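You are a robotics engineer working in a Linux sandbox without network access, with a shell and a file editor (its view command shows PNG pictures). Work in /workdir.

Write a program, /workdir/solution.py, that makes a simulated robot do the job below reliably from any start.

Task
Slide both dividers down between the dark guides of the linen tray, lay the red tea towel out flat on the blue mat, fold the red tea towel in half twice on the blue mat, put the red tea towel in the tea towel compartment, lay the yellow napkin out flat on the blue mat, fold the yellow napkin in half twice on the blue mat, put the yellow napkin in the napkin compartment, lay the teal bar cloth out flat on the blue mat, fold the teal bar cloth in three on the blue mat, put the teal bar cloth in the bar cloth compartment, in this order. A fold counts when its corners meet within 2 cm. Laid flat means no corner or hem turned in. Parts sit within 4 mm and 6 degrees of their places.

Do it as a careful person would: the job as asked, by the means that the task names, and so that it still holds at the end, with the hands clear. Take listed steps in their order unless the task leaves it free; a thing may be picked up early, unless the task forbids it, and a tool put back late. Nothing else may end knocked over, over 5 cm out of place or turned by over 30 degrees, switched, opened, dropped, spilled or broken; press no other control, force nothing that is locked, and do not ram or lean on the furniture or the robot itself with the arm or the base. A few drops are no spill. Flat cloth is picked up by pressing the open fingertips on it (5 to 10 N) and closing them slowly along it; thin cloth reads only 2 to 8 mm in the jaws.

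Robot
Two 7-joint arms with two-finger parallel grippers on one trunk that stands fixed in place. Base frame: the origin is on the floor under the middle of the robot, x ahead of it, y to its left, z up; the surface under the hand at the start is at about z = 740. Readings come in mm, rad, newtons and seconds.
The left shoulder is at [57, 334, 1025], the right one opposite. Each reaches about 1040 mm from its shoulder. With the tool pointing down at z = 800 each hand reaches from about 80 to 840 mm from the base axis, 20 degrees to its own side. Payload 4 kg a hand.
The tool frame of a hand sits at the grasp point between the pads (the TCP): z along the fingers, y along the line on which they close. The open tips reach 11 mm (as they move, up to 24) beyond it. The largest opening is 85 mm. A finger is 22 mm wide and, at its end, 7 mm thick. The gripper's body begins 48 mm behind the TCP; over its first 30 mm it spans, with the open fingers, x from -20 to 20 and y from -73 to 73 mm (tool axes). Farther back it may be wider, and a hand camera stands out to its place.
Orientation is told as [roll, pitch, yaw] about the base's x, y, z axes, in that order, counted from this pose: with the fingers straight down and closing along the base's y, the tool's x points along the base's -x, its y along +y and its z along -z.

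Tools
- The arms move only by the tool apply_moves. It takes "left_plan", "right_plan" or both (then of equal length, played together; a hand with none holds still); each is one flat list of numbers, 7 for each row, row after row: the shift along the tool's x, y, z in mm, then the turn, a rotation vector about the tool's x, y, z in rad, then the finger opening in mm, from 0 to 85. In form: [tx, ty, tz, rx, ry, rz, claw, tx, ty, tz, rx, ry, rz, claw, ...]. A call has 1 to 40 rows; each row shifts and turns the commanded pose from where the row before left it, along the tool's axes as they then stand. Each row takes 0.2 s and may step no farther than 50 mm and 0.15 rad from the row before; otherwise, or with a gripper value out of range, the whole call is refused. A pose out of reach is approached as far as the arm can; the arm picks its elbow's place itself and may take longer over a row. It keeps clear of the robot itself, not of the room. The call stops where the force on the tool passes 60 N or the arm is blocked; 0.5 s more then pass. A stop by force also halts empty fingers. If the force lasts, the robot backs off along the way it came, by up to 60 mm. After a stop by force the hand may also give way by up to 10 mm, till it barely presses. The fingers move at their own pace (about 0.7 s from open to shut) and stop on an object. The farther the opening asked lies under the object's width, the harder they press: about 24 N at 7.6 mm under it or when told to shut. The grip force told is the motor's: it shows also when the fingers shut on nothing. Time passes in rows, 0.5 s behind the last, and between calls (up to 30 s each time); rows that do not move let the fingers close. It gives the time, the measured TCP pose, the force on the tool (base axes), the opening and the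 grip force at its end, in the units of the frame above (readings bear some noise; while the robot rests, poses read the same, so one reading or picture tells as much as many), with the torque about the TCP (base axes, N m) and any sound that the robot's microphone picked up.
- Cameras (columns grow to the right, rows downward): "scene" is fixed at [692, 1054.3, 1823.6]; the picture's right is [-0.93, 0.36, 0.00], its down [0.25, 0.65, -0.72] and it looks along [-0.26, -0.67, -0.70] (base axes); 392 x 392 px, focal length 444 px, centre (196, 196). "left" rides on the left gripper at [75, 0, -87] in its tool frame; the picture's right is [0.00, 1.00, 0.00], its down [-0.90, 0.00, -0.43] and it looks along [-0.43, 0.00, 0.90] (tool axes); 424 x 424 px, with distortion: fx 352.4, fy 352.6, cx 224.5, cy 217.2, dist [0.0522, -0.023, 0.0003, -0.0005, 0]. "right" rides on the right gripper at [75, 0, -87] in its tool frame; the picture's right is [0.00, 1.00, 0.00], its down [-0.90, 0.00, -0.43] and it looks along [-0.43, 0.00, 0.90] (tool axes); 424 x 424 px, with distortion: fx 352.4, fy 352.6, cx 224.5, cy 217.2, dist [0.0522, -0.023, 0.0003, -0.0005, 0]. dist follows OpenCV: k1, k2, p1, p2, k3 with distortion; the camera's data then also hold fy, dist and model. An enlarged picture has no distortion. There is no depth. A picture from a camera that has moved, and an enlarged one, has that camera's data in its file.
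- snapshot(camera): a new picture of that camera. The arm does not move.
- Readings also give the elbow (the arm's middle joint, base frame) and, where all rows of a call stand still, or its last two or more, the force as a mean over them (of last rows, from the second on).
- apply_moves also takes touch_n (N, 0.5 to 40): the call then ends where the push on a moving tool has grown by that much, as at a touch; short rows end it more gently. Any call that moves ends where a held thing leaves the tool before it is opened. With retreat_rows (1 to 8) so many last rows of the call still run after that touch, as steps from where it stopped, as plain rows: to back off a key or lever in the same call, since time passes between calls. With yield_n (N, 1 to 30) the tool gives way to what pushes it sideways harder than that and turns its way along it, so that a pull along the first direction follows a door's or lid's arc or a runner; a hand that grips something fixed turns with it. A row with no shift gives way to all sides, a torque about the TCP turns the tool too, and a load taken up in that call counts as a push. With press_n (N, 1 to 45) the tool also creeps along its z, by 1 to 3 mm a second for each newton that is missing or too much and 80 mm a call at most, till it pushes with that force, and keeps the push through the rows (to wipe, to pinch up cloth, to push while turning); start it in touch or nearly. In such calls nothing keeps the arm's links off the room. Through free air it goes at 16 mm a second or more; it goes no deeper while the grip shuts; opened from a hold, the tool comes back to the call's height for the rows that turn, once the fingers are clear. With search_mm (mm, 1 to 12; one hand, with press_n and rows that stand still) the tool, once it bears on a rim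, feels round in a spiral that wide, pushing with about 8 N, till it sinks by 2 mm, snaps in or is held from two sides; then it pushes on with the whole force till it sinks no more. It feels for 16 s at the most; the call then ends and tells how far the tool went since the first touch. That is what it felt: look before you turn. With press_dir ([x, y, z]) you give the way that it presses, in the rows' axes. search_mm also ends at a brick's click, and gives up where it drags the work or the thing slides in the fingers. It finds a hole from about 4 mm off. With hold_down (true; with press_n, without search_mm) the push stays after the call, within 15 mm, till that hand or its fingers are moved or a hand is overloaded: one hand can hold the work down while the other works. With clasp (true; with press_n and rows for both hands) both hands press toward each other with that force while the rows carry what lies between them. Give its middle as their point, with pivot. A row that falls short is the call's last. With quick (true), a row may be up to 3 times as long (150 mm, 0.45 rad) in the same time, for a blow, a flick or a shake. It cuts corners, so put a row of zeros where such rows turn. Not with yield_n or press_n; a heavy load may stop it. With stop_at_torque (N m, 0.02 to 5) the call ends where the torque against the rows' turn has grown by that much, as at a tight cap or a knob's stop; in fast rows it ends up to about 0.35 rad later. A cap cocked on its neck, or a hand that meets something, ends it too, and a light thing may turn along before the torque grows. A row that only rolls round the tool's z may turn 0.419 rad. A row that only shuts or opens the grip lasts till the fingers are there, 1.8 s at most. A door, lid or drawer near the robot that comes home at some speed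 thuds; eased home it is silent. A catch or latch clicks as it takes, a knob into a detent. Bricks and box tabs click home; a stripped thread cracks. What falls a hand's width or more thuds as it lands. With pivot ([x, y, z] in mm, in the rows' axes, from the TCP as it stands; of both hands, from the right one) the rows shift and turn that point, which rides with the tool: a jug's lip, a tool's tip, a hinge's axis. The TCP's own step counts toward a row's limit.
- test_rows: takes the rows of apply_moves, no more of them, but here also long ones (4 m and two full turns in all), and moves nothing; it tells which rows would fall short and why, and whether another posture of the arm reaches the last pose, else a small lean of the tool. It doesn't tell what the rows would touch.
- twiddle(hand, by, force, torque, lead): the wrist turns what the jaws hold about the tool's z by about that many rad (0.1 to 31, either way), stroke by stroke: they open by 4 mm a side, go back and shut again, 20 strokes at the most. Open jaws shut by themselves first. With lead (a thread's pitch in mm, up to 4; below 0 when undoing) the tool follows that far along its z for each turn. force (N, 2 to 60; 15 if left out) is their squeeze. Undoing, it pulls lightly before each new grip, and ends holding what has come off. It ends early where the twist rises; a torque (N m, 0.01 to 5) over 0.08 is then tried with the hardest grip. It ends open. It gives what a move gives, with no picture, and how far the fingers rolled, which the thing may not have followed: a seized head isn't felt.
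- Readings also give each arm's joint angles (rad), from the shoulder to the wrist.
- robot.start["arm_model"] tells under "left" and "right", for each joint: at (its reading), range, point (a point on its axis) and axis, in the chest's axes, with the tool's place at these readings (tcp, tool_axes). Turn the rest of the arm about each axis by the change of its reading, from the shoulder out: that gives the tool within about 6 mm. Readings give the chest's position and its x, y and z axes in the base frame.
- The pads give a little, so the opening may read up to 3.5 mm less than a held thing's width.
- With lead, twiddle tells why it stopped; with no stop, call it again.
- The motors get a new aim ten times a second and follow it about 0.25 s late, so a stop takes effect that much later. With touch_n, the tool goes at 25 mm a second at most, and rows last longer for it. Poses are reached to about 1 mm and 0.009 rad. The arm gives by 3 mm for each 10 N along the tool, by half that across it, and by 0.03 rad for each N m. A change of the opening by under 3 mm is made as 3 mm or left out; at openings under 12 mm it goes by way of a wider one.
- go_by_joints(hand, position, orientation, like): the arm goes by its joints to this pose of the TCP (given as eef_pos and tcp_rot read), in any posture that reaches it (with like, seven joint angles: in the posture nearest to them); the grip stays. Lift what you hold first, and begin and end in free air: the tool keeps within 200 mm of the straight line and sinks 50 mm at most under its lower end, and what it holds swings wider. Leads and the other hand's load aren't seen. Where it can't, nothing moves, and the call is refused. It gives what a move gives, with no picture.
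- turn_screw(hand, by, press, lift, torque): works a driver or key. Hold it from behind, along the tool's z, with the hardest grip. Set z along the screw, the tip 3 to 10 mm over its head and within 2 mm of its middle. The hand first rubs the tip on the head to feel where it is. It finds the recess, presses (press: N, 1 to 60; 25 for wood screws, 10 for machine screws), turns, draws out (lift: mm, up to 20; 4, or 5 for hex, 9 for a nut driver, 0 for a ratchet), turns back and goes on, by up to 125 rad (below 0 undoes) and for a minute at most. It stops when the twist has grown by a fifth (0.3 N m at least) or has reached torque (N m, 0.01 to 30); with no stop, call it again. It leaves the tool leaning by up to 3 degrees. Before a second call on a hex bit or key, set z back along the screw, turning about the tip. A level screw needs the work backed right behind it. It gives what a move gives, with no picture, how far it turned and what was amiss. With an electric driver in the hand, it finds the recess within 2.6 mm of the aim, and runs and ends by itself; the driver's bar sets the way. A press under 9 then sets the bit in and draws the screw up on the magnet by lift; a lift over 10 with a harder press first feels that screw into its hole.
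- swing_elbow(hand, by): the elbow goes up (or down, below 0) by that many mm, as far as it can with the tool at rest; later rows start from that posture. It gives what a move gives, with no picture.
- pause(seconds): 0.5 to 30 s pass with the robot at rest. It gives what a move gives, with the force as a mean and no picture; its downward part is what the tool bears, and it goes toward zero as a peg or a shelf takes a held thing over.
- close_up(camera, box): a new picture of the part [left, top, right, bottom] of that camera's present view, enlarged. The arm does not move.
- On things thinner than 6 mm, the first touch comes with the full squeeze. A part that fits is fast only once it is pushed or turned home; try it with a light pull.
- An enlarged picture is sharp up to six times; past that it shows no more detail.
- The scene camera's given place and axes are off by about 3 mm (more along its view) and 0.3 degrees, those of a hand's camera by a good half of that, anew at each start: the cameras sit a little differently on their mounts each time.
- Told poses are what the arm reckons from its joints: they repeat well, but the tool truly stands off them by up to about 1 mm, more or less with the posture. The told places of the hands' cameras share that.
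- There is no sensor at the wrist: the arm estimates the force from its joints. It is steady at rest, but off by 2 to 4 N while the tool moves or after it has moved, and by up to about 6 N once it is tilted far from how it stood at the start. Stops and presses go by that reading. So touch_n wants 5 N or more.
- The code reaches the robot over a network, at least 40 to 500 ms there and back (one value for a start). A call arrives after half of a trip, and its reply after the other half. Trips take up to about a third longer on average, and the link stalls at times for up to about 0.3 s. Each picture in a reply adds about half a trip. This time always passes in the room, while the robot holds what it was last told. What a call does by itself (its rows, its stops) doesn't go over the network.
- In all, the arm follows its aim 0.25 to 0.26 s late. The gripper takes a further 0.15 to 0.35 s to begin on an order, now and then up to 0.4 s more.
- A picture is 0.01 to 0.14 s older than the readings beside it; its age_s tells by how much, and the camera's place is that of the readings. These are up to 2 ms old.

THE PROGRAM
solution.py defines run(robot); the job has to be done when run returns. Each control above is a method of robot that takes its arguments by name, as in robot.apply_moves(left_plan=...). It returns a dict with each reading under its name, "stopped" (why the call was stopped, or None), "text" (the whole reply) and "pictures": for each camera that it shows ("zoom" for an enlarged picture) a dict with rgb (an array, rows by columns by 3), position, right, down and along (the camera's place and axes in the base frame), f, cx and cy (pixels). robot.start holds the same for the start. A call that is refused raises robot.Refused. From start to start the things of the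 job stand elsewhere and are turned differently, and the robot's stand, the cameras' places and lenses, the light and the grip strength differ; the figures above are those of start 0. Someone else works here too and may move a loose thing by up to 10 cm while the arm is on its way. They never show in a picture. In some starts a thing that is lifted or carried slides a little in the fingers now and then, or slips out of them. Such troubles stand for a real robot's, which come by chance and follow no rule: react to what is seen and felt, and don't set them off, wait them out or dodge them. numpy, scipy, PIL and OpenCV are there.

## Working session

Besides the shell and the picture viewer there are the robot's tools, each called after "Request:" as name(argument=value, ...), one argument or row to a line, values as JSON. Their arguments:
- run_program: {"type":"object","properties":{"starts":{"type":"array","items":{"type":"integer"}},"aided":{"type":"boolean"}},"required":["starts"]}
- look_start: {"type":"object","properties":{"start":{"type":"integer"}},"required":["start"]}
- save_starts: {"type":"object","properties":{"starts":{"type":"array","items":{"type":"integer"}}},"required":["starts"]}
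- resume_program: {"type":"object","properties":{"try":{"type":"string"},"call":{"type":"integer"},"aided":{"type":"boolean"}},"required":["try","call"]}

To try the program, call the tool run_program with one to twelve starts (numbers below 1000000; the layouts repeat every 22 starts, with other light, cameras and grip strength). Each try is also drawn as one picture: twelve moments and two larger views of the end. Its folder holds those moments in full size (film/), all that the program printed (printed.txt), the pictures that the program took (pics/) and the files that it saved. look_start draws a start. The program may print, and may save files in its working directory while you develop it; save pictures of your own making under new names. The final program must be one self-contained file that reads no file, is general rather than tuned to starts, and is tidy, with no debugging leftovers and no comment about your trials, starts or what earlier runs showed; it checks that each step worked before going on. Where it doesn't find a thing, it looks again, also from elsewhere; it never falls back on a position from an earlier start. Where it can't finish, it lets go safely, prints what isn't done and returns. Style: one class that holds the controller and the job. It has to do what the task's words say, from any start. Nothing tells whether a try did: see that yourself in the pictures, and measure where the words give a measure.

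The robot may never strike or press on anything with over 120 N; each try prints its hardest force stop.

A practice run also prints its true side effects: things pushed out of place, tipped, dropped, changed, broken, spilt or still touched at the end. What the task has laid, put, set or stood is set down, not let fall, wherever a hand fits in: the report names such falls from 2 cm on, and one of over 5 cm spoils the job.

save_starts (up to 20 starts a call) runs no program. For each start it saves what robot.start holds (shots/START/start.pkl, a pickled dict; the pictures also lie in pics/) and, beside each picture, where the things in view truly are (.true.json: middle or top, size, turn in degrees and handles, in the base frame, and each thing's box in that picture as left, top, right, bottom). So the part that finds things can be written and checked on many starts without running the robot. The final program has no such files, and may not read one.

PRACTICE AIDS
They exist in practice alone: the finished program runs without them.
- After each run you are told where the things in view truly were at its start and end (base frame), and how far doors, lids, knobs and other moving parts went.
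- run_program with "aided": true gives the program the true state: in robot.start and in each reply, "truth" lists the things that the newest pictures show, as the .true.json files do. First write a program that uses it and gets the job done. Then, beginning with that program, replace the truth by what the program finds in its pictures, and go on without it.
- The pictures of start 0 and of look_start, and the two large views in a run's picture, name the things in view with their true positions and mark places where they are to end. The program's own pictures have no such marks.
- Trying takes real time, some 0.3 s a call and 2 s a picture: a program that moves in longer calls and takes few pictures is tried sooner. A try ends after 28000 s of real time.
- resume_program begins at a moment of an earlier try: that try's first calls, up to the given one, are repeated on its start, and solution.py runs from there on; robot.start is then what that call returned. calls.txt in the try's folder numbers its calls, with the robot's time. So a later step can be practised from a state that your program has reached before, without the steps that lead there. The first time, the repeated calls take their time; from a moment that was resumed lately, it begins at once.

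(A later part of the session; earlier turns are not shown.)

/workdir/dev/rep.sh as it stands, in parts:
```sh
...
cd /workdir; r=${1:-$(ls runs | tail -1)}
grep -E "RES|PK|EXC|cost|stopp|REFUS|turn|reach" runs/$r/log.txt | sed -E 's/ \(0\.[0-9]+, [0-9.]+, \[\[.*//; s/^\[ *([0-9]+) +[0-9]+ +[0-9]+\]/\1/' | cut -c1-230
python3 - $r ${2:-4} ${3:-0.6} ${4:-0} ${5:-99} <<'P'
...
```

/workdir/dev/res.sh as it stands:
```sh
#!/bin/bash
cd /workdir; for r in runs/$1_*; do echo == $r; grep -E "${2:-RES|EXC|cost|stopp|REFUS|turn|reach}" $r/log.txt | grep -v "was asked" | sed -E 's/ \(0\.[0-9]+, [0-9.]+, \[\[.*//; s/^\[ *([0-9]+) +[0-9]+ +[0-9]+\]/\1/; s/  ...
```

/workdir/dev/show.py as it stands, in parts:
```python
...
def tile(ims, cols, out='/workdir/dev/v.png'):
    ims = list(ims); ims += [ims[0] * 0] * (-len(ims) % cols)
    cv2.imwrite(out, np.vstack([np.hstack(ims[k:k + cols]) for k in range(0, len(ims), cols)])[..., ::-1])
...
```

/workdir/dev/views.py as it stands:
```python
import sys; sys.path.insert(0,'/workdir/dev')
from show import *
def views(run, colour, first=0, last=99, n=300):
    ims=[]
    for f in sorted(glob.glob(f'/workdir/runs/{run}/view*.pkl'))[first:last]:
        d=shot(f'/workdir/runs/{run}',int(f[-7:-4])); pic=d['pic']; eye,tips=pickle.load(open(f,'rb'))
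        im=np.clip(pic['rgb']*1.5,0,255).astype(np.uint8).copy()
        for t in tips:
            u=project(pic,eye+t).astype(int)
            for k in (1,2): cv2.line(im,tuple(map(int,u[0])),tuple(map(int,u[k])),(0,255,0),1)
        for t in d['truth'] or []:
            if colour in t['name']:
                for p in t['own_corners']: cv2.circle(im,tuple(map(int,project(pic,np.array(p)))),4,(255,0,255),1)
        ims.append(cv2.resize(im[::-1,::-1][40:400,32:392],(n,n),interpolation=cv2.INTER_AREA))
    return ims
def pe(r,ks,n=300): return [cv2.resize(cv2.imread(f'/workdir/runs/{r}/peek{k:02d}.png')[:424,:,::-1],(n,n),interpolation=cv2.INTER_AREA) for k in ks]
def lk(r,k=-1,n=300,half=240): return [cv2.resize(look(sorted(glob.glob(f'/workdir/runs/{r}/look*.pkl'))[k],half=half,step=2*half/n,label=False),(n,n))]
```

Request:
run_program(
  starts=[54,55,56,57,58,59],
  aided=true,
)

```text
start 54: the program ran to its end; ended at 352 s after 148 calls; force stops 0; side effects: none; picture: runs/054_start54/film.png
truly, at the start (base frame, mm): bamboo divider middle [738.0, -247.0, 766.0], turned -92.0 degrees; bamboo divider middle [788.0, -248.0, 766.0], turned -92.0 degrees; red tea towel middle [638.0, 249.0, 757.0], its own corners [[732.0, 296.0, 741.0], [762.0, 239.0, 745.0], [671.0, 126.0, 741.0], [484.0, 271.0, 745.0]], 26% lying open; blue mat top [490.0, -140.0, 742.0], turned -90.0 degrees; tea towel compartment top [726.0, -560.0, 748.0], turned -90.0 degrees; yellow napkin middle [391.0, 241.0, 755.0], its own corners [[360.0, 334.0, 741.0], [354.0, 203.0, 741.0], [439.0, 118.0, 741.0], [437.0, 353.0, 741.0]], 36% lying open; napkin compartment top [545.0, -560.0, 748.0], turned -90.0 degrees; teal bar cloth middle [782.0, 27.0, 763.0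], its own corners [[840.0, 48.0, 743.0], [773.0, -30.0, 743.0], [847.0, 23.0, 754.0], [742.0, 139.0, 746.0]], 26% lying open; bar cloth compartment top [394.0, -560.0, 748.0], turned -90.0 degrees; bamboo linen tray middle [575.0, -560.0, 764.0], turned -90.0 degrees; divider rest middle [763.0, -247.0, 750.0], turned -92.0 degrees
truly, at the end (base frame, mm): bamboo divider middle [738.0, -247.0, 766.0], turned -92.0 degrees; bamboo divider middle [788.0, -248.0, 766.0], turned -92.0 degrees; red tea towel middle [542.0, -165.0, 744.0], its own corners [[634.0, 70.0, 746.0], [370.0, -3.0, 743.0], [474.0, -402.0, 741.0], [567.0, -332.0, 745.0]], 81% lying open; blue mat top [490.0, -140.0, 742.0], turned -90.0 degrees; tea towel compartment top [726.0, -560.0, 748.0], turned -90.0 degrees; yellow napkin middle [391.0, 241.0, 755.0], its own corners [[360.0, 334.0, 741.0], [354.0, 203.0, 741.0], [439.0, 118.0, 741.0], [437.0, 353.0, 741.0]], 36% lying open; napkin compartment top [545.0, -560.0, 748.0], turned -90.0 degrees; teal bar cloth middle [782.0, 27.0, 763.0], its own corners [[840.0, 48.0, 743.0], [773.0, -30.0, 743.0], [847.0, 23.0, 754.0], [742.0, 139.0, 746.0]], 26% lying open; bar cloth compartment top [394.0, -560.0, 748.0], turned -90.0 degrees; divider rest middle [763.0, -247.0, 750.0], turned -92.0 degrees

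start 55: the program ran to its end; ended at 208 s after 108 calls; force stops 0; side effects: none; picture: runs/054_start55/film.png
truly, at the start (base frame, mm): bamboo divider middle [675.0, -35.0, 766.0], turned -95.0 degrees; bamboo divider middle [725.0, -39.0, 766.0], turned -95.0 degrees; red tea towel middle [659.0, 399.0, 756.0], its own corners [[733.0, 462.0, 741.0], [771.0, 413.0, 741.0], [734.0, 328.0, 744.0], [523.0, 409.0, 741.0]], 25% lying open; blue mat top [440.0, 10.0, 742.0], turned -90.0 degrees; tea towel compartment top [676.0, -410.0, 748.0], turned -90.0 degrees; yellow napkin middle [340.0, 385.0, 756.0], its own corners [[298.0, 452.0, 741.0], [294.0, 324.0, 743.0], [390.0, 267.0, 744.0], [398.0, 448.0, 741.0]], 34% lying open; napkin compartment top [495.0, -410.0, 748.0], turned -90.0 degrees; teal bar cloth middle [730.0, 153.0, 767.0], its own corners [[789.0, 167.0, 744.0], [705.0, 96.0, 744.0], [777.0, 131.0, 778.0], [678.0, 249.0, 743.0]], 25% lying open; bar cloth compartment top [344.0, -410.0, 748.0], turned -90.0 degrees; divider rest middle [700.0, -37.0, 750.0], turned -95.0 degrees; bamboo linen tray middle [525.0, -410.0, 764.0], turned -90.0 degrees
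truly, at the end (base frame, mm): bamboo divider middle [675.0, -35.0, 766.0], turned -95.0 degrees; bamboo divider middle [725.0, -39.0, 766.0], turned -95.0 degrees; red tea towel middle [659.0, 399.0, 756.0], its own corners [[733.0, 462.0, 741.0], [771.0, 413.0, 741.0], [734.0, 328.0, 744.0], [523.0, 409.0, 741.0]], 25% lying open; blue mat top [440.0, 10.0, 742.0], turned -90.0 degrees; tea towel compartment top [679.0, -450.0, 748.0], turned -92.0 degrees; yellow napkin middle [433.0, -1.0, 743.0], its own corners [[574.0, 132.0, 743.0], [571.0, -137.0, 743.0], [298.0, -138.0, 743.0], [298.0, 137.0, 743.0]], 97% lying open; napkin compartment top [498.0, -442.0, 748.0], turned -92.0 degrees; teal bar cloth middle [730.0, 153.0, 767.0], its own corners [[789.0, 167.0, 744.0], [705.0, 96.0, 744.0], [777.0, 131.0, 778.0], [678.0, 249.0, 743.0]], 25% lying open; bar cloth compartment top [347.0, -436.0, 748.0], turned -92.0 degrees; divider rest middle [700.0, -37.0, 750.0], turned -95.0 degrees

start 56: the program ran to its end; ended at 232 s after 126 calls; force stops 0; side effects: none; picture: runs/054_start56/film.png
truly, at the start (base frame, mm): bamboo divider middle [672.0, -78.0, 766.0], turned -89.0 degrees; bamboo divider middle [722.0, -78.0, 766.0], turned -89.0 degrees; red tea towel middle [633.0, 453.0, 757.0], its own corners [[699.0, 509.0, 741.0], [743.0, 468.0, 751.0], [677.0, 360.0, 749.0], [502.0, 474.0, 741.0]], 23% lying open; blue mat top [440.0, 10.0, 742.0], turned -90.0 degrees; tea towel compartment top [676.0, -410.0, 748.0], turned -90.0 degrees; yellow napkin middle [364.0, 358.0, 756.0], its own corners [[343.0, 455.0, 741.0], [329.0, 322.0, 741.0], [381.0, 238.0, 756.0], [427.0, 463.0, 741.0]], 34% lying open; napkin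 compartment top [495.0, -410.0, 748.0], turned -90.0 degrees; teal bar cloth middle [695.0, 178.0, 762.0], its own corners [[758.0, 195.0, 744.0], [694.0, 96.0, 746.0], [751.0, 161.0, 762.0], [639.0, 281.0, 744.0]], 27% lying open; bar cloth compartment top [344.0, -410.0, 748.0], turned -90.0 degrees; bamboo linen tray middle [525.0, -410.0, 764.0], turned -90.0 degrees
truly, at the end (base frame, mm): bamboo divider middle [672.0, -78.0, 766.0], turned -89.0 degrees; bamboo divider middle [722.0, -78.0, 766.0], turned -89.0 degrees; red tea towel middle [633.0, 453.0, 757.0], its own corners [[699.0, 509.0, 741.0], [743.0, 468.0, 751.0], [677.0, 360.0, 749.0], [502.0, 474.0, 741.0]], 23% lying open; blue mat top [440.0, 10.0, 742.0], turned -90.0 degrees; tea towel compartment top [678.0, -446.0, 748.0], turned -92.0 degrees; yellow napkin middle [364.0, 358.0, 756.0], its own corners [[343.0, 455.0, 741.0], [329.0, 322.0, 741.0], [381.0, 238.0, 756.0], [427.0, 463.0, 741.0]], 34% lying open; napkin compartment top [497.0, -441.0, 748.0], turned -92.0 degrees; teal bar cloth middle [446.0, -17.0, 745.0], its own corners [[574.0, 105.0, 746.0], [568.0, -136.0, 749.0], [323.0, -138.0, 749.0], [326.0, 110.0, 745.0]], 100% lying open; bar cloth compartment top [346.0, -436.0, 748.0], turned -92.0 degrees; divider rest middle [697.0, -78.0, 750.0], turned -89.0 degrees

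start 57: the program ran to its end; ended at 328 s after 172 calls; force stops 0; side effects: none; picture: runs/054_start57/film.png
truly, at the start (base frame, mm): bamboo divider middle [725.0, -168.0, 766.0], turned -80.0 degrees; bamboo divider middle [774.0, -160.0, 766.0], turned -80.0 degrees; red tea towel middle [662.0, 315.0, 758.0], its own corners [[751.0, 336.0, 741.0], [758.0, 265.0, 741.0], [698.0, 208.0, 741.0], [553.0, 363.0, 750.0]], 23% lying open; blue mat top [440.0, -90.0, 742.0], turned -90.0 degrees; tea towel compartment top [676.0, -510.0, 748.0], turned -90.0 degrees; yellow napkin middle [368.0, 321.0, 756.0], its own corners [[320.0, 402.0, 741.0], [333.0, 264.0, 742.0], [401.0, 288.0, 784.0], [410.0, 398.0, 741.0]], 32% lying open; napkin compartment top [495.0, -510.0, 748.0], turned -90.0 degrees; teal bar cloth middle [751.0, 57.0, 762.0], its own corners [[815.0, 68.0, 744.0], [734.0, -24.0, 747.0], [804.0, 39.0, 770.0], [702.0, 164.0, 743.0]], 26% lying open; bar cloth compartment top [344.0, -510.0, 748.0], turned -90.0 degrees
truly, at the end (base frame, mm): bamboo divider middle [725.0, -168.0, 766.0], turned -80.0 degrees; bamboo divider middle [774.0, -160.0, 766.0], turned -80.0 degrees; red tea towel middle [479.0, -121.0, 745.0], its own corners [[569.0, -312.0, 745.0], [377.0, -341.0, 744.0], [322.0, 67.0, 743.0], [566.0, 94.0, 771.0]], 84% lying open; blue mat top [440.0, -90.0, 742.0], turned -90.0 degrees; tea towel compartment top [676.0, -510.0, 748.0], turned -90.0 degrees; yellow napkin middle [368.0, 321.0, 756.0], its own corners [[320.0, 402.0, 741.0], [333.0, 264.0, 742.0], [401.0, 288.0, 784.0], [410.0, 398.0, 741.0]], 32% lying open; napkin compartment top [495.0, -510.0, 748.0], turned -90.0 degrees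; teal bar cloth middle [751.0, 57.0, 762.0], its own corners [[815.0, 68.0, 744.0], [734.0, -24.0, 747.0], [804.0, 39.0, 770.0], [702.0, 164.0, 743.0]], 26% lying open; bar cloth compartment top [344.0, -510.0, 748.0], turned -90.0 degrees

start 58: the program ran to its end; ended at 232 s after 113 calls; force stops 0; side effects: none; picture: runs/054_start58/film.png
truly, at the start (base frame, mm): bamboo divider middle [681.0, -198.0, 766.0], turned -93.0 degrees; bamboo divider middle [731.0, -201.0, 766.0], turned -93.0 degrees; red tea towel middle [643.0, 360.0, 756.0], its own corners [[734.0, 389.0, 741.0], [762.0, 333.0, 741.0], [678.0, 256.0, 742.0], [550.0, 441.0, 747.0]], 23% lying open; blue mat top [440.0, -90.0, 742.0], turned -90.0 degrees; tea towel compartment top [676.0, -510.0, 748.0], turned -90.0 degrees; yellow napkin middle [377.0, 307.0, 758.0], its own corners [[349.0, 382.0, 741.0], [338.0, 268.0, 742.0], [379.0, 202.0, 744.0], [432.0, 407.0, 741.0]], 30% lying open; napkin compartment top [495.0, -510.0, 748.0], turned -90.0 degrees; teal bar cloth middle [701.0, 60.0, 761.0], its own corners [[765.0, 57.0, 744.0], [689.0, 7.0, 742.0], [766.0, 49.0, 769.0], [669.0, 173.0, 743.0]], 27% lying open; bar cloth compartment top [344.0, -510.0, 748.0], turned -90.0 degrees; bamboo linen tray middle [525.0, -510.0, 764.0], turned -90.0 degrees
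truly, at the end (base frame, mm): bamboo divider middle [681.0, -198.0, 766.0], turned -93.0 degrees; bamboo divider middle [731.0, -201.0, 766.0], turned -93.0 degrees; red tea towel middle [643.0, 360.0, 756.0], its own corners [[734.0, 389.0, 741.0], [762.0, 333.0, 741.0], [678.0, 256.0, 742.0], [550.0, 441.0, 747.0]], 23% lying open; blue mat top [440.0, -90.0, 742.0], turned -90.0 degrees; tea towel compartment top [676.0, -510.0, 748.0], turned -90.0 degrees; yellow napkin middle [444.0, -26.0, 744.0], its own corners [[530.0, -169.0, 771.0], [546.0, 88.0, 771.0], [323.0, 127.0, 743.0], [301.0, -145.0, 744.0]], 88% lying open; napkin compartment top [495.0, -510.0, 748.0], turned -90.0 degrees; teal bar cloth middle [701.0, 60.0, 761.0], its own corners [[765.0, 57.0, 744.0], [689.0, 7.0, 742.0], [766.0, 49.0, 769.0], [669.0, 173.0, 743.0]], 27% lying open; bar cloth compartment top [344.0, -510.0, 748.0], turned -90.0 degrees; divider rest middle [706.0, -199.0, 750.0], turned -93.0 degrees

start 59: the program ran to its end; ended at 197 s after 115 calls; force stops 0; side effects: none; picture: runs/054_start59/film.png
truly, at the start (base frame, mm): bamboo divider middle [698.0, -191.0, 766.0], turned -88.0 degrees; bamboo divider middle [747.0, -189.0, 766.0], turned -88.0 degrees; red tea towel middle [637.0, 341.0, 761.0], its own corners [[712.0, 396.0, 741.0], [750.0, 344.0, 747.0], [682.0, 291.0, 741.0], [546.0, 403.0, 741.0]], 23% lying open; blue mat top [440.0, -90.0, 742.0], turned -90.0 degrees; tea towel compartment top [676.0, -510.0, 748.0], turned -90.0 degrees; yellow napkin middle [354.0, 324.0, 756.0], its own corners [[332.0, 409.0, 741.0], [308.0, 276.0, 742.0], [391.0, 210.0, 754.0], [386.0, 435.0, 741.0]], 33% lying open; napkin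 compartment top [495.0, -510.0, 748.0], turned -90.0 degrees; teal bar cloth middle [756.0, 67.0, 762.0], its own corners [[819.0, 45.0, 750.0], [727.0, -13.0, 744.0], [799.0, 44.0, 774.0], [734.0, 185.0, 743.0]], 25% lying open; bar cloth compartment top [344.0, -510.0, 748.0], turned -90.0 degrees; bamboo linen tray middle [525.0, -510.0, 764.0], turned -90.0 degrees; divider rest middle [722.0, -190.0, 750.0], turned -88.0 degrees
truly, at the end (base frame, mm): bamboo divider middle [698.0, -191.0, 766.0], turned -88.0 degrees; bamboo divider middle [747.0, -189.0, 766.0], turned -88.0 degrees; red tea towel middle [637.0, 341.0, 761.0], its own corners [[712.0, 396.0, 741.0], [750.0, 344.0, 747.0], [682.0, 291.0, 741.0], [546.0, 403.0, 741.0]], 23% lying open; blue mat top [440.0, -90.0, 742.0], turned -90.0 degrees; tea towel compartment top [676.0, -510.0, 748.0], turned -90.0 degrees; yellow napkin middle [354.0, 324.0, 756.0], its own corners [[332.0, 409.0, 741.0], [308.0, 276.0, 742.0], [391.0, 210.0, 754.0], [386.0, 435.0, 741.0]], 33% lying open; napkin compartment top [495.0, -510.0, 748.0], turned -90.0 degrees; teal bar cloth middle [460.0, -67.0, 745.0], its own corners [[328.0, -177.0, 745.0], [572.0, -202.0, 745.0], [597.0, 39.0, 745.0], [350.0, 70.0, 745.0]], 100% lying open; bar cloth compartment top [344.0, -510.0, 748.0], turned -90.0 degrees
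```

```bash
cd /workdir && dev/res.sh 054 'RES|EXC|stopp|REFUS|reach|^\[.*\] [<>] (hang_up|take_corner|hand_over|trace_hem|lay_out)' 150 | grep -v "> hang_up" | grep -v "RES slid"
```

```text
== runs/054_start54
29 < hang_up left
29 > take_corner right red
41 RES tip [ 504. -124.  804.] c1 err [-1.  2. -0.] miss 0.8 mf 0.03 z [804. 843. 907. 925.]
41 RES tip [ 520. -185.  841.] c2 err [-1. -1. -2.] miss 4.8 mf 0.26 z [804. 843. 907. 925.]
41 RES choice 0.86 0.79
46 RES at tip r w45.9 c1 [17, 0, -5]
47 < take_corner 0.68
47 > hand_over right red 0.68
53 < hand_over True
53 > trace_hem left red [273.00, 412.00] 26
56 RES enter r w1.9 c1 [17, -1, -12]
67 RES enter r w1.9 c1 [17, 0, -11]
90 RES enter r w1.9 c1 [18, 0, -11]
94 < trace_hem 273.00
94 > hand_over left red 0
99 < hand_over True
99 > trace_hem right red [412.00] 36
102 RES enter l w1.9 c0 [22, 7, -33]
133 RES enter l w1.9 c0 [22, 7, -33]
137 < trace_hem 412.00
137 > lay_out right red
140 RES taut 364.64
142 RES down l w1.9 c0 [20, 1, -34] r w2.5 c3 [18, 24, 20]
145 < lay_out True
145 RES ok True 145
148 RES laid [[634, 70, 746], [370, -3, 743], [474, -402, 741], [567, -332, 745]] top 762.0 open 0.81 shear -8.4
== runs/054_start55
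29 < hang_up left
29 > take_corner right yellow
53 RES tip [404. -57. 821.] c1 err [-1.  4. -1.] miss 0.7 mf 0.14 z [792. 822. 879. 880.]
53 RES choice 0.91 3.58
58 RES at tip r w46.1 c1 [15, 1, -28]
59 < take_corner 0.08
59 > hand_over right yellow 0.08
64 < hand_over True
64 > trace_hem left yellow [275.00] 26
67 RES enter r w1.5 c1 [13, 0, -25]
94 RES enter r w1.5 c1 [13, 0, -25]
98 < trace_hem 275.00
98 > lay_out left yellow
100 RES taut 221.47
102 RES down l w1.5 c0 [18, 0, -27] r w1.5 c1 [13, 0, -24]
105 < lay_out True
105 RES ok True 105
108 RES laid [[574, 132, 743], [571, -137, 743], [298, -138, 743], [298, 137, 743]] top 747.0 open 0.97 shear 0.1
== runs/054_start56
29 < hang_up left
29 > take_corner right teal
45 RES tip [350.   8. 846.] c3 err [ 1. -0.  1.] miss 1.1 mf 0.35 z [797. 845. 846. 873.]
53 RES tip [400. -76. 837.] c3 err [-1.  2.  0.] miss 1.5 mf 0.24 z [792. 837. 848. 869.]
61 RES tip [509. -49. 830.] c3 err [-0. -1.  1.] miss 0.5 mf 0.01 z [790. 829. 839. 868.]
61 RES tip [416.   7. 791.] c1 err [-3.  0.  1.] miss 1.1 mf 0.11 z [790. 829. 839. 868.]
61 RES tip [460. -81. 839.] c0 err [-1.  2.  0.] miss 0.7 mf 0.33 z [790. 829. 839. 868.]
61 RES choice 1.37 3.37
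66 RES at tip r w46.5 c3 [19, -6, 25]
67 > take_corner right teal
75 RES tip [455.  12. 831.] c1 err [-3.  2.  2.] miss 1.2 mf 0.07 z [829. 858. 872. 913.]
75 RES tip [383. -35. 861.] c3 err [1. 0. 3.] miss 1.6 mf 0.14 z [829. 858. 872. 913.]
75 RES choice 0.89 3.27
80 RES at tip r w46.5 c1 [23, 0, -17]
81 < take_corner 0.65
81 > hand_over right teal 0.65
86 < hand_over True
86 > trace_hem left teal [247.00] 26
89 RES enter r w2.8 c1 [21, 0, -19]
112 RES enter r w2.8 c1 [21, 0, -19]
116 < trace_hem 247.00
116 > lay_out left teal
118 RES taut 193.14
120 RES down l w3.9 c0 [5, 0, -35] r w2.8 c1 [21, 1, -18]
123 < lay_out True
123 RES ok True 123
126 RES laid [[574, 105, 746], [568, -136, 749], [323, -138, 749], [326, 110, 745]] top 749.0 open 1.0 shear 0.4
== runs/054_start57
29 < hang_up left
29 > take_corner right red
63 RES tip [477. -39. 837.] c2 err [-1. -1.  1.] miss 0.8 mf 0.01 z [836. 850. 888. 922.]
63 RES choice 0.70 1.71
68 RES at tip r w46.4 c2 [22, 0, -11]
69 < take_corner 0.48
69 > hand_over right red 0.48
74 < hand_over True
74 > trace_hem left red [273.00, 412.00] 26
77 RES enter r w1.5 c2 [20, -1, -12]
88 RES enter r w1.5 c2 [20, -1, -12]
115 RES enter r w1.5 c2 [20, -1, -12]
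119 < trace_hem 273.00
119 > hand_over left red 0
124 < hand_over True
124 > trace_hem right red [412.00] 36
127 RES enter l w1.5 c3 [25, 5, -19]
158 RES enter l w1.5 c3 [23, 8, -18]
162 < trace_hem 412.00
162 > lay_out right red
164 RES taut 358.59
166 RES down l w1.5 c3 [24, -5, -20] r w1.5 c0 [20, 1, -47]
169 < lay_out True
169 RES ok True 169
172 RES laid [[569, -312, 745], [377, -341, 744], [322, 67, 743], [566, 94, 771]] top 771.0 open 0.84 shear -0.9
== runs/054_start58
29 < hang_up left
29 > take_corner right yellow
45 RES tip [ 420. -111.  816.] c1 err [-12.  34. -17.] miss 2.2 mf 0.16 z [796. 833. 906. 907.]
45 RES tip [ 432. -143.  834.] c1 err [-0.  2.  1.] miss 3.7 mf 0.65 z [796. 833. 906. 907.]
53 RES tip [451. -80. 804.] c0 err [ 29. -36.   7.] miss 3.8 mf 0.21 z [797. 831. 906. 906.]
61 RES tip [417. -77. 798.] c0 err [2. 1. 1.] miss 0.2 mf 0.03 z [797. 826. 907. 907.]
61 RES choice 0.94 0.79
66 RES at tip r w46.4 c0 [20, 6, -19]
67 < take_corner 0.37
67 > hand_over right yellow 0.37
73 < hand_over True
73 > trace_hem left yellow [275.00] 26
76 RES enter r w1.6 c0 [16, 0, -20]
99 RES enter r w1.6 c0 [16, 0, -20]
103 < trace_hem 275.00
103 > lay_out left yellow
105 RES taut 217.75
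107 RES down l w1.6 c1 [-5, 0, -43] r w1.6 c0 [14, 0, -20]
110 < lay_out True
110 RES ok True 110
113 RES laid [[530, -169, 771], [546, 88, 771], [323, 127, 743], [301, -145, 744]] top 771.0 open 0.88 shear -2.5
== runs/054_start59
36 < hang_up left
36 > take_corner right teal
52 RES tip [ 444. -105.  797.] c1 err [ 2. -2.  3.] miss 2.5 mf 0.20 z [794. 795. 823. 911.]
60 RES tip [479. -68. 789.] c1 err [-0.  0.  1.] miss 0.4 mf 0.01 z [788. 793. 821. 912.]
60 RES choice 0.91 2.36
65 RES at tip r w46.4 c1 [23, -1, -23]
66 < take_corner 0.78
66 > hand_over right teal 0.78
71 < hand_over True
71 > trace_hem left teal [247.00] 26
74 RES enter r w2.9 c1 [24, 1, -22]
101 RES enter r w2.9 c1 [24, 1, -22]
105 < trace_hem 247.00
105 > lay_out left teal
107 RES taut 170.25
109 RES down l w2.4 c2 [7, 0, -31] r w2.9 c1 [24, 2, -22]
112 < lay_out True
112 RES ok True 112
115 RES laid [[328, -177, 745], [572, -202, 745], [597, 39, 745], [350, 70, 745]] top 749.0 open 1.0 shear -1.5
```

```bash
cd /workdir && python3 - <<'P'
import sys; sys.path.insert(0,'dev')
from views import *
ims=[]
for r in ('054_start54','054_start57','054_start58','054_start55'):
    n=len(glob.glob(f'runs/{r}/peek*.png'))
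    ims+=pe(r,[n-2,n-1,n],300)+lk(r,n=300)
tile(ims,4)
P
```

```text
(no output)
```

View /workdir/dev/v.png

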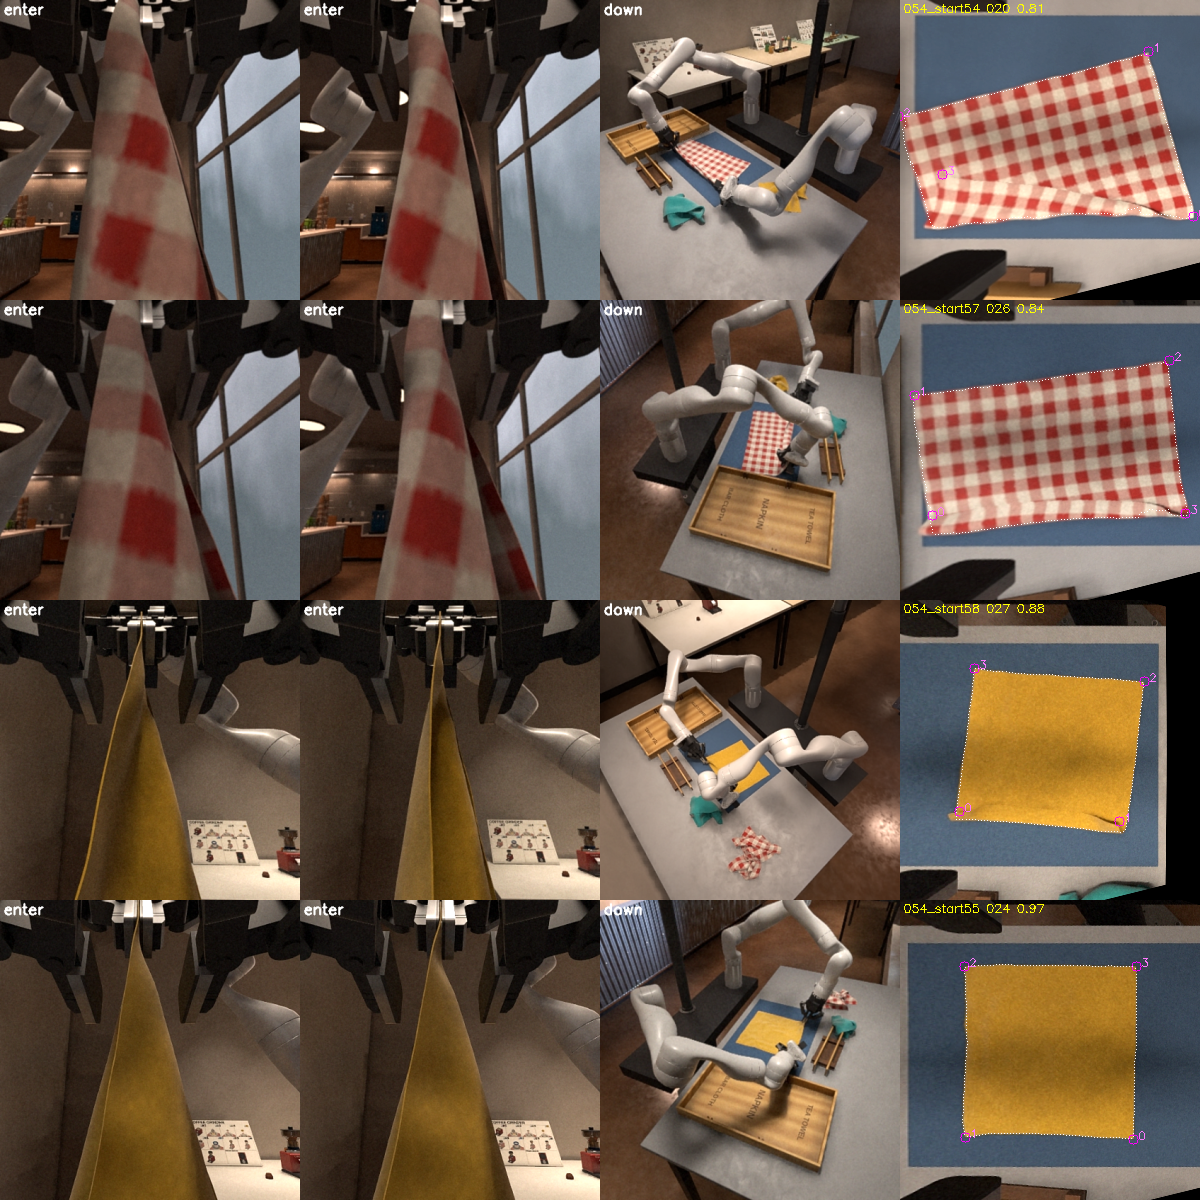

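```bash
cd /workdir && for s in 54 58; do echo == $s; grep -E "RES slid|RES enter" runs/054_start$s/log.txt | sed -E 's/ \(0\.[0-9]+, [0-9.]+, \[\[.*//; s/^\[ *([0-9]+) +[0-9]+ +[0-9]+\]/\1/' ; done; sed -n '/> lay_out/,$p' runs/054_start58/log.txt | cut -c1-260
```

```text
== 54
56 RES enter r w1.9 c1 [17, -1, -12]
60 RES slid l w1.6 c0 [31, 3, -75]
64 RES slid l w0.0 c2 [16, -29, -14]
67 RES enter r w1.9 c1 [17, 0, -11]
71 RES slid l w1.6 c0 [31, 6, -74]
75 RES slid l w1.6 c0 [26, 3, -67]
79 RES slid l w1.6 c0 [25, 1, -39]
83 RES slid l w1.9 c0 [25, 2, -12]
87 RES slid l w0.0 c0 [24, 20, 25]
90 RES enter r w1.9 c1 [18, 0, -11]
94 RES slid l w1.9 c0 [23, 0, -37]
102 RES enter l w1.9 c0 [22, 7, -33]
106 RES slid r w2.5 c3 [11, 2, 15]
110 RES slid r w2.5 c3 [11, 0, 20]
114 RES slid r w2.5 c3 [13, 1, 23]
118 RES slid r w2.5 c3 [13, 8, 31]
122 RES slid r w2.5 c3 [15, 2, 35]
126 RES slid r w2.5 c3 [18, 14, 42]
130 RES slid r w2.5 c3 [20, 9, 55]
133 RES enter l w1.9 c0 [22, 7, -33]
137 RES slid r w2.5 c3 [19, 5, 33]
== 58
76 RES enter r w1.6 c0 [16, 0, -20]
80 RES slid l w1.6 c3 [-4, -57, 8]
84 RES slid l w1.6 c3 [-7, -54, 27]
88 RES slid l w1.6 c1 [19, -2, -50]
92 RES slid l w1.6 c1 [19, 0, -24]
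96 RES slid l w0.0 c1 [22, 4, 1]
99 RES enter r w1.6 c0 [16, 0, -20]
103 RES slid l w1.6 c1 [17, -1, -47]
[103   211  651] > lay_out left yellow
[104   214  663]     . apply 13  l[ 283   82 1067] w1.6 F[-1.8 -4.1 -1.8] j[ 0.5  0.  -0.3  1.8 -0.1  1.3 -2.3] r[ 281 -164 1054] w1.6 F[ 0.9  4.2 -0.3] j[-1.4  1.2 -2.   2.3  0.3  0.7  0.8]
[104   214  663] > stretch 265.00
[105   216  667]     . apply 5 {'touch_n': 5} l[ 283   83 1068] w1.6 F[-0.5 -3.3  0. ] j[ 0.5  0.  -0.3  1.8 -0.1  1.3 -2.3] r[ 280 -166 1054] w1.6 F[ 1.   2.8 -1.5] j[-1.4  1.2 -2.   2.3  0.3  0.7  0.9] stopped in row 3 (left hand): the force on the tool chan
[105   216  667] < stretch [ 0.4  -3.07]
[105   216  667] RES taut 217.75
[106   220  681]     . apply 15  l[551  82 777] w1.6 F[-0.9 -1.5  0.6] j[ 0.3  1.  -0.2  1.1 -0.1  1.2 -1.9] r[ 550 -165  769] w1.6 F[ 0.8 -0.4 -1.4] j[-0.8  1.6 -1.2  1.5  0.4  0.8  0.9]
[107   220  682] RES down l w1.6 c1 [-5, 0, -43] r w1.6 c0 [14, 0, -20] (0.86, 795.0, [[558, -155, 776], [557, 79, 795], [323, 126, 743], [301, -145, 744]])
[108   222  687]     . apply 1  l[551  82 777] w26.1 F[-1.  -0.7  0.4] j[ 0.3  1.  -0.2  1.1 -0.1  1.2 -1.9] r[ 549 -165  770] w25.7 F[-0.3  0.3  1.2] j[-0.8  1.6 -1.2  1.5  0.4  0.8  0.9]
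[109   223  691]     . apply 4  l[586  82 797] w25.7 F[-1.9 -0.8  1.2] j[ 0.3  1.1 -0.2  0.9 -0.1  1.4 -1.9] r[ 564 -221  779] w25.7 F[ 0.5 -1.2 -1.3] j[-0.8  1.6 -1.3  1.4  0.4  1.   0.9]
[110   225  694]     . apply 2  l[586  82 857] w25.7 F[-1.  -0.1 -0.5] j[ 0.3  1.  -0.2  0.9 -0.1  1.5 -1.9] r[ 565 -222  839] w25.7 F[ 0.5  0.2 -1.9] j[-0.9  1.5 -1.3  1.4  0.4  1.   0.9]
[110   225  694] < lay_out True
[110   225  694] < open_in_air True
[110   225  694] RES ok True 110
[110   225  694] > look_at_mat yellow
[111   231  700]     . apply 26  l[ 439   41 1095] w85.0 F[ 0.1  0.5 -2. ] j[ 0.6  0.4 -0.2  1.2  0.1  1.6 -2.3] r[ 440 -219 1097] w85.0 F[ 0.9 -0.2  0. ] j[-0.1  0.2 -0.6  1.4  0.1  1.5 -2. ]
[113   231  702]   T (0.88, 771.0, [[530, -169, 771], [546, 88, 771], [323, 127, 743], [301, -145, 744]])
[113   231  702]   Q [[304, -144], [540, -175], [564, 99], [323, 127]] sides [272. 239. 274. 243.] misfit 3.3 blunt [0.5 1.3 4.5 2.7]
[113   231  702] RES laid [[530, -169, 771], [546, 88, 771], [323, 127, 743], [301, -145, 744]] top 771.0 open 0.88 shear -2.5
```

```bash
cd /workdir && for s in 55 56; do sed -n '/RES taut/,/< lay_out/p' runs/054_start$s/log.txt | cut -c1-200; done; cat dev/fake.py
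```

```text
[100   193  576] RES taut 221.47
[101   197  591]     . apply 15  l[554 114 781] w1.5 F[ 0.2 -1.   0.1] j[ 0.2  1.  -0.2  1.2 -0.1  1.2 -1.9] r[ 549 -132  772] w1.5 F[1.9 5.2 5.2] j[-0.7  1.4 -1.   1.6  0.   0.7  1.1]
[102   197  592] RES down l w1.5 c0 [18, 0, -27] r w1.5 c1 [13, 0, -24] (0.94, 781.0, [[554, 132, 781], [557, -126, 780], [298, -138, 743], [298, 137, 743]])
[103   199  599]     . apply 1  l[553 114 781] w25.6 F[-0.2 -1.  -0.6] j[ 0.2  1.  -0.2  1.2 -0.1  1.2 -1.9] r[ 549 -132  772] w25.6 F[0.  0.5 0.2] j[-0.7  1.4 -1.   1.6  0.   0.7  1.1]
[104   200  602]     . apply 4  l[588 115 801] w25.6 F[ 0.4 -0.5 -1.8] j[ 0.2  1.1 -0.1  1.  -0.1  1.4 -1.9] r[ 563 -183  782] w25.6 F[-0.2  9.8  3. ] j[-0.7  1.4 -1.   1.5  0.   0.9  1.2]
[105   201  604]     . apply 2  l[588 114 862] w25.6 F[ 0.1 -0.2 -1. ] j[ 0.2  1.  -0.1  0.9 -0.1  1.5 -1.9] r[ 564 -189  840] w25.6 F[ 2.2  0.8 -1.2] j[-0.8  1.3 -1.1  1.5 -0.   0.9  1.1]
[105   201  604] < lay_out True
[118   218  721] RES taut 193.14
[119   221  734]     . apply 13  l[539 102 778] w3.9 F[-0.1 -2.7  1. ] j[ 0.3  1.  -0.   1.2 -0.2  1.2 -1.8] r[ 535 -121  768] w2.8 F[1.  2.2 0.4] j[-0.7  1.5 -1.1  1.6  0.2  0.7  1. ]
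[120   221  736] RES down l w3.9 c0 [5, 0, -35] r w2.8 c1 [21, 1, -18] (0.91, 787.0, [[542, 108, 787], [548, -107, 779], [324, -139, 750], [327, 110, 745]])
[121   223  740]     . apply 1  l[539 103 778] w26.0 F[-0.4 -0.9  0.6] j[ 0.3  1.  -0.   1.2 -0.2  1.2 -1.8] r[ 535 -123  769] w26.0 F[1.3 0.3 2.2] j[-0.7  1.5 -1.1  1.6  0.2  0.7  1. ]
[122   224  743]     . apply 4  l[574 103 798] w26.0 F[-0.4 -0.4  1.9] j[ 0.3  1.  -0.   1.  -0.2  1.3 -1.8] r[ 550 -179  780] w26.0 F[ 0.9 -0.5  0.7] j[-0.8  1.5 -1.1  1.5  0.2  0.8  1. ]
[123   225  745]     . apply 2  l[574 103 858] w26.0 F[-0.2 -0.4  1.1] j[ 0.3  1.  -0.   1.  -0.2  1.5 -1.8] r[ 551 -179  840] w26.0 F[ 0.8 -2.2 -1.5] j[-0.8  1.4 -1.2  1.5  0.1  0.9  1. ]
[123   225  745] < lay_out True
"""A kinematic stand-in for the robot, to catch plain errors and refused rows before a try."""
import sys, pickle; sys.path.insert(0, '/workdir/dev')
from dbg import *
import glob
class Fake(LinenJob):
    def __init__(s, mat, pics=None):
        class R: start = {}
        super().__init__(R()); s.mat = np.array(mat, float); s.tray = np.r_[s.mat + [85, -420], 764, 0, 0, 0]
        s.P = {h: s.rest_pose(h) for h in HANDS}; s.reading = dict(stopped=None, text=''); s.pics = pics; s.worst = {}
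    def log(s, *a): print(*a)
    def pose(s, h): return s.P[h].copy()
    def width(s, h): return max(s.grip[h], 1.5)
    def force(s, h): return np.zeros(3)
    def picture(s, cam): return s.pics.pop(0)
    def play(s, path, grips=None, **o):
        import inspect
        who = [f.function for f in inspect.stack() if f.function not in ('play', 'move', 'nudge', 'set_fingers', '<module>')][0]
        for k, poses in enumerate(path):
            for h, p in poses.items():
                a, b = axes_of(s.P[h]), axes_of(p); ang = Rotation.from_matrix(a.T @ b).magnitude(); d = np.linalg.norm(p[:3] - TIP * b[:, 2] - s.P[h][:3] + TIP * a[:, 2])
                if ang > .15 or d > 50: print('REFUSED', who, ang, d)
                s.P[h] = p
                if grips is not None: s.grip[h] = np.broadcast_to(grips, len(path))[k]
            low = min((arm_of(h, p)[0][4:13, 2] - ARM_RADII[4:13]).min() for h, p in s.P.items()) - s.level
            w = s.worst.setdefault(who, [np.zeros(7), 9, 999]); w[0] = np.maximum(w[0], faults(s.P, 0)); w[1] = min(w[1], *[wrist_room(h, p) for h, p in s.P.items()]); w[2] = min(w[2], low)
        return True
    def show(s):
        for k, w in s.worst.items():
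            if w[0].max() > 5 or w[1] < .3 or w[2] < 25: print('   ', k, w[0].round(), 'room %.2f low %d' % tuple(w[1:]))
if __name__ == '__main__':
    from show import load
    for mat in ([440, 10], [440, -90], [440, 210], [490, -140]):
        for colour in ('red', 'teal'):
            c = Fake(mat); print(mat, colour)
            c.tips_from_ = c.tips_from
            def tips_from(hand, colour, axis, az):
                out = heading(az); pose = pose_at(axis, c.level + 75, az + SIDE[hand] * np.pi, 0.77 * out)
                c.move(eased({hand: shifted(pose, np.r_[265 * out, 118] - axes_of(pose) @ CAMERA)})[0], grip=85)
                p = c.pose(hand); eye = p[:3] + axes_of(p) @ CAMERA; H = c.pose(OTHER[hand])
                pts = H[:3] + spun(np.array([[30, 20, -200.], [48, 20, -182], [12, 20, -182]]), H[3])
                return eye, [pts - eye]
            c.tips_from = tips_from
            t = np.linspace(0, 6.28, 100); mid = c.mat + ([200, 430] if colour == 'red' else [290, 150])
            print(c.open_in_air(dict(outline=mid + 80 * heading(t).T, middle=mid), colour)); c.show()
```

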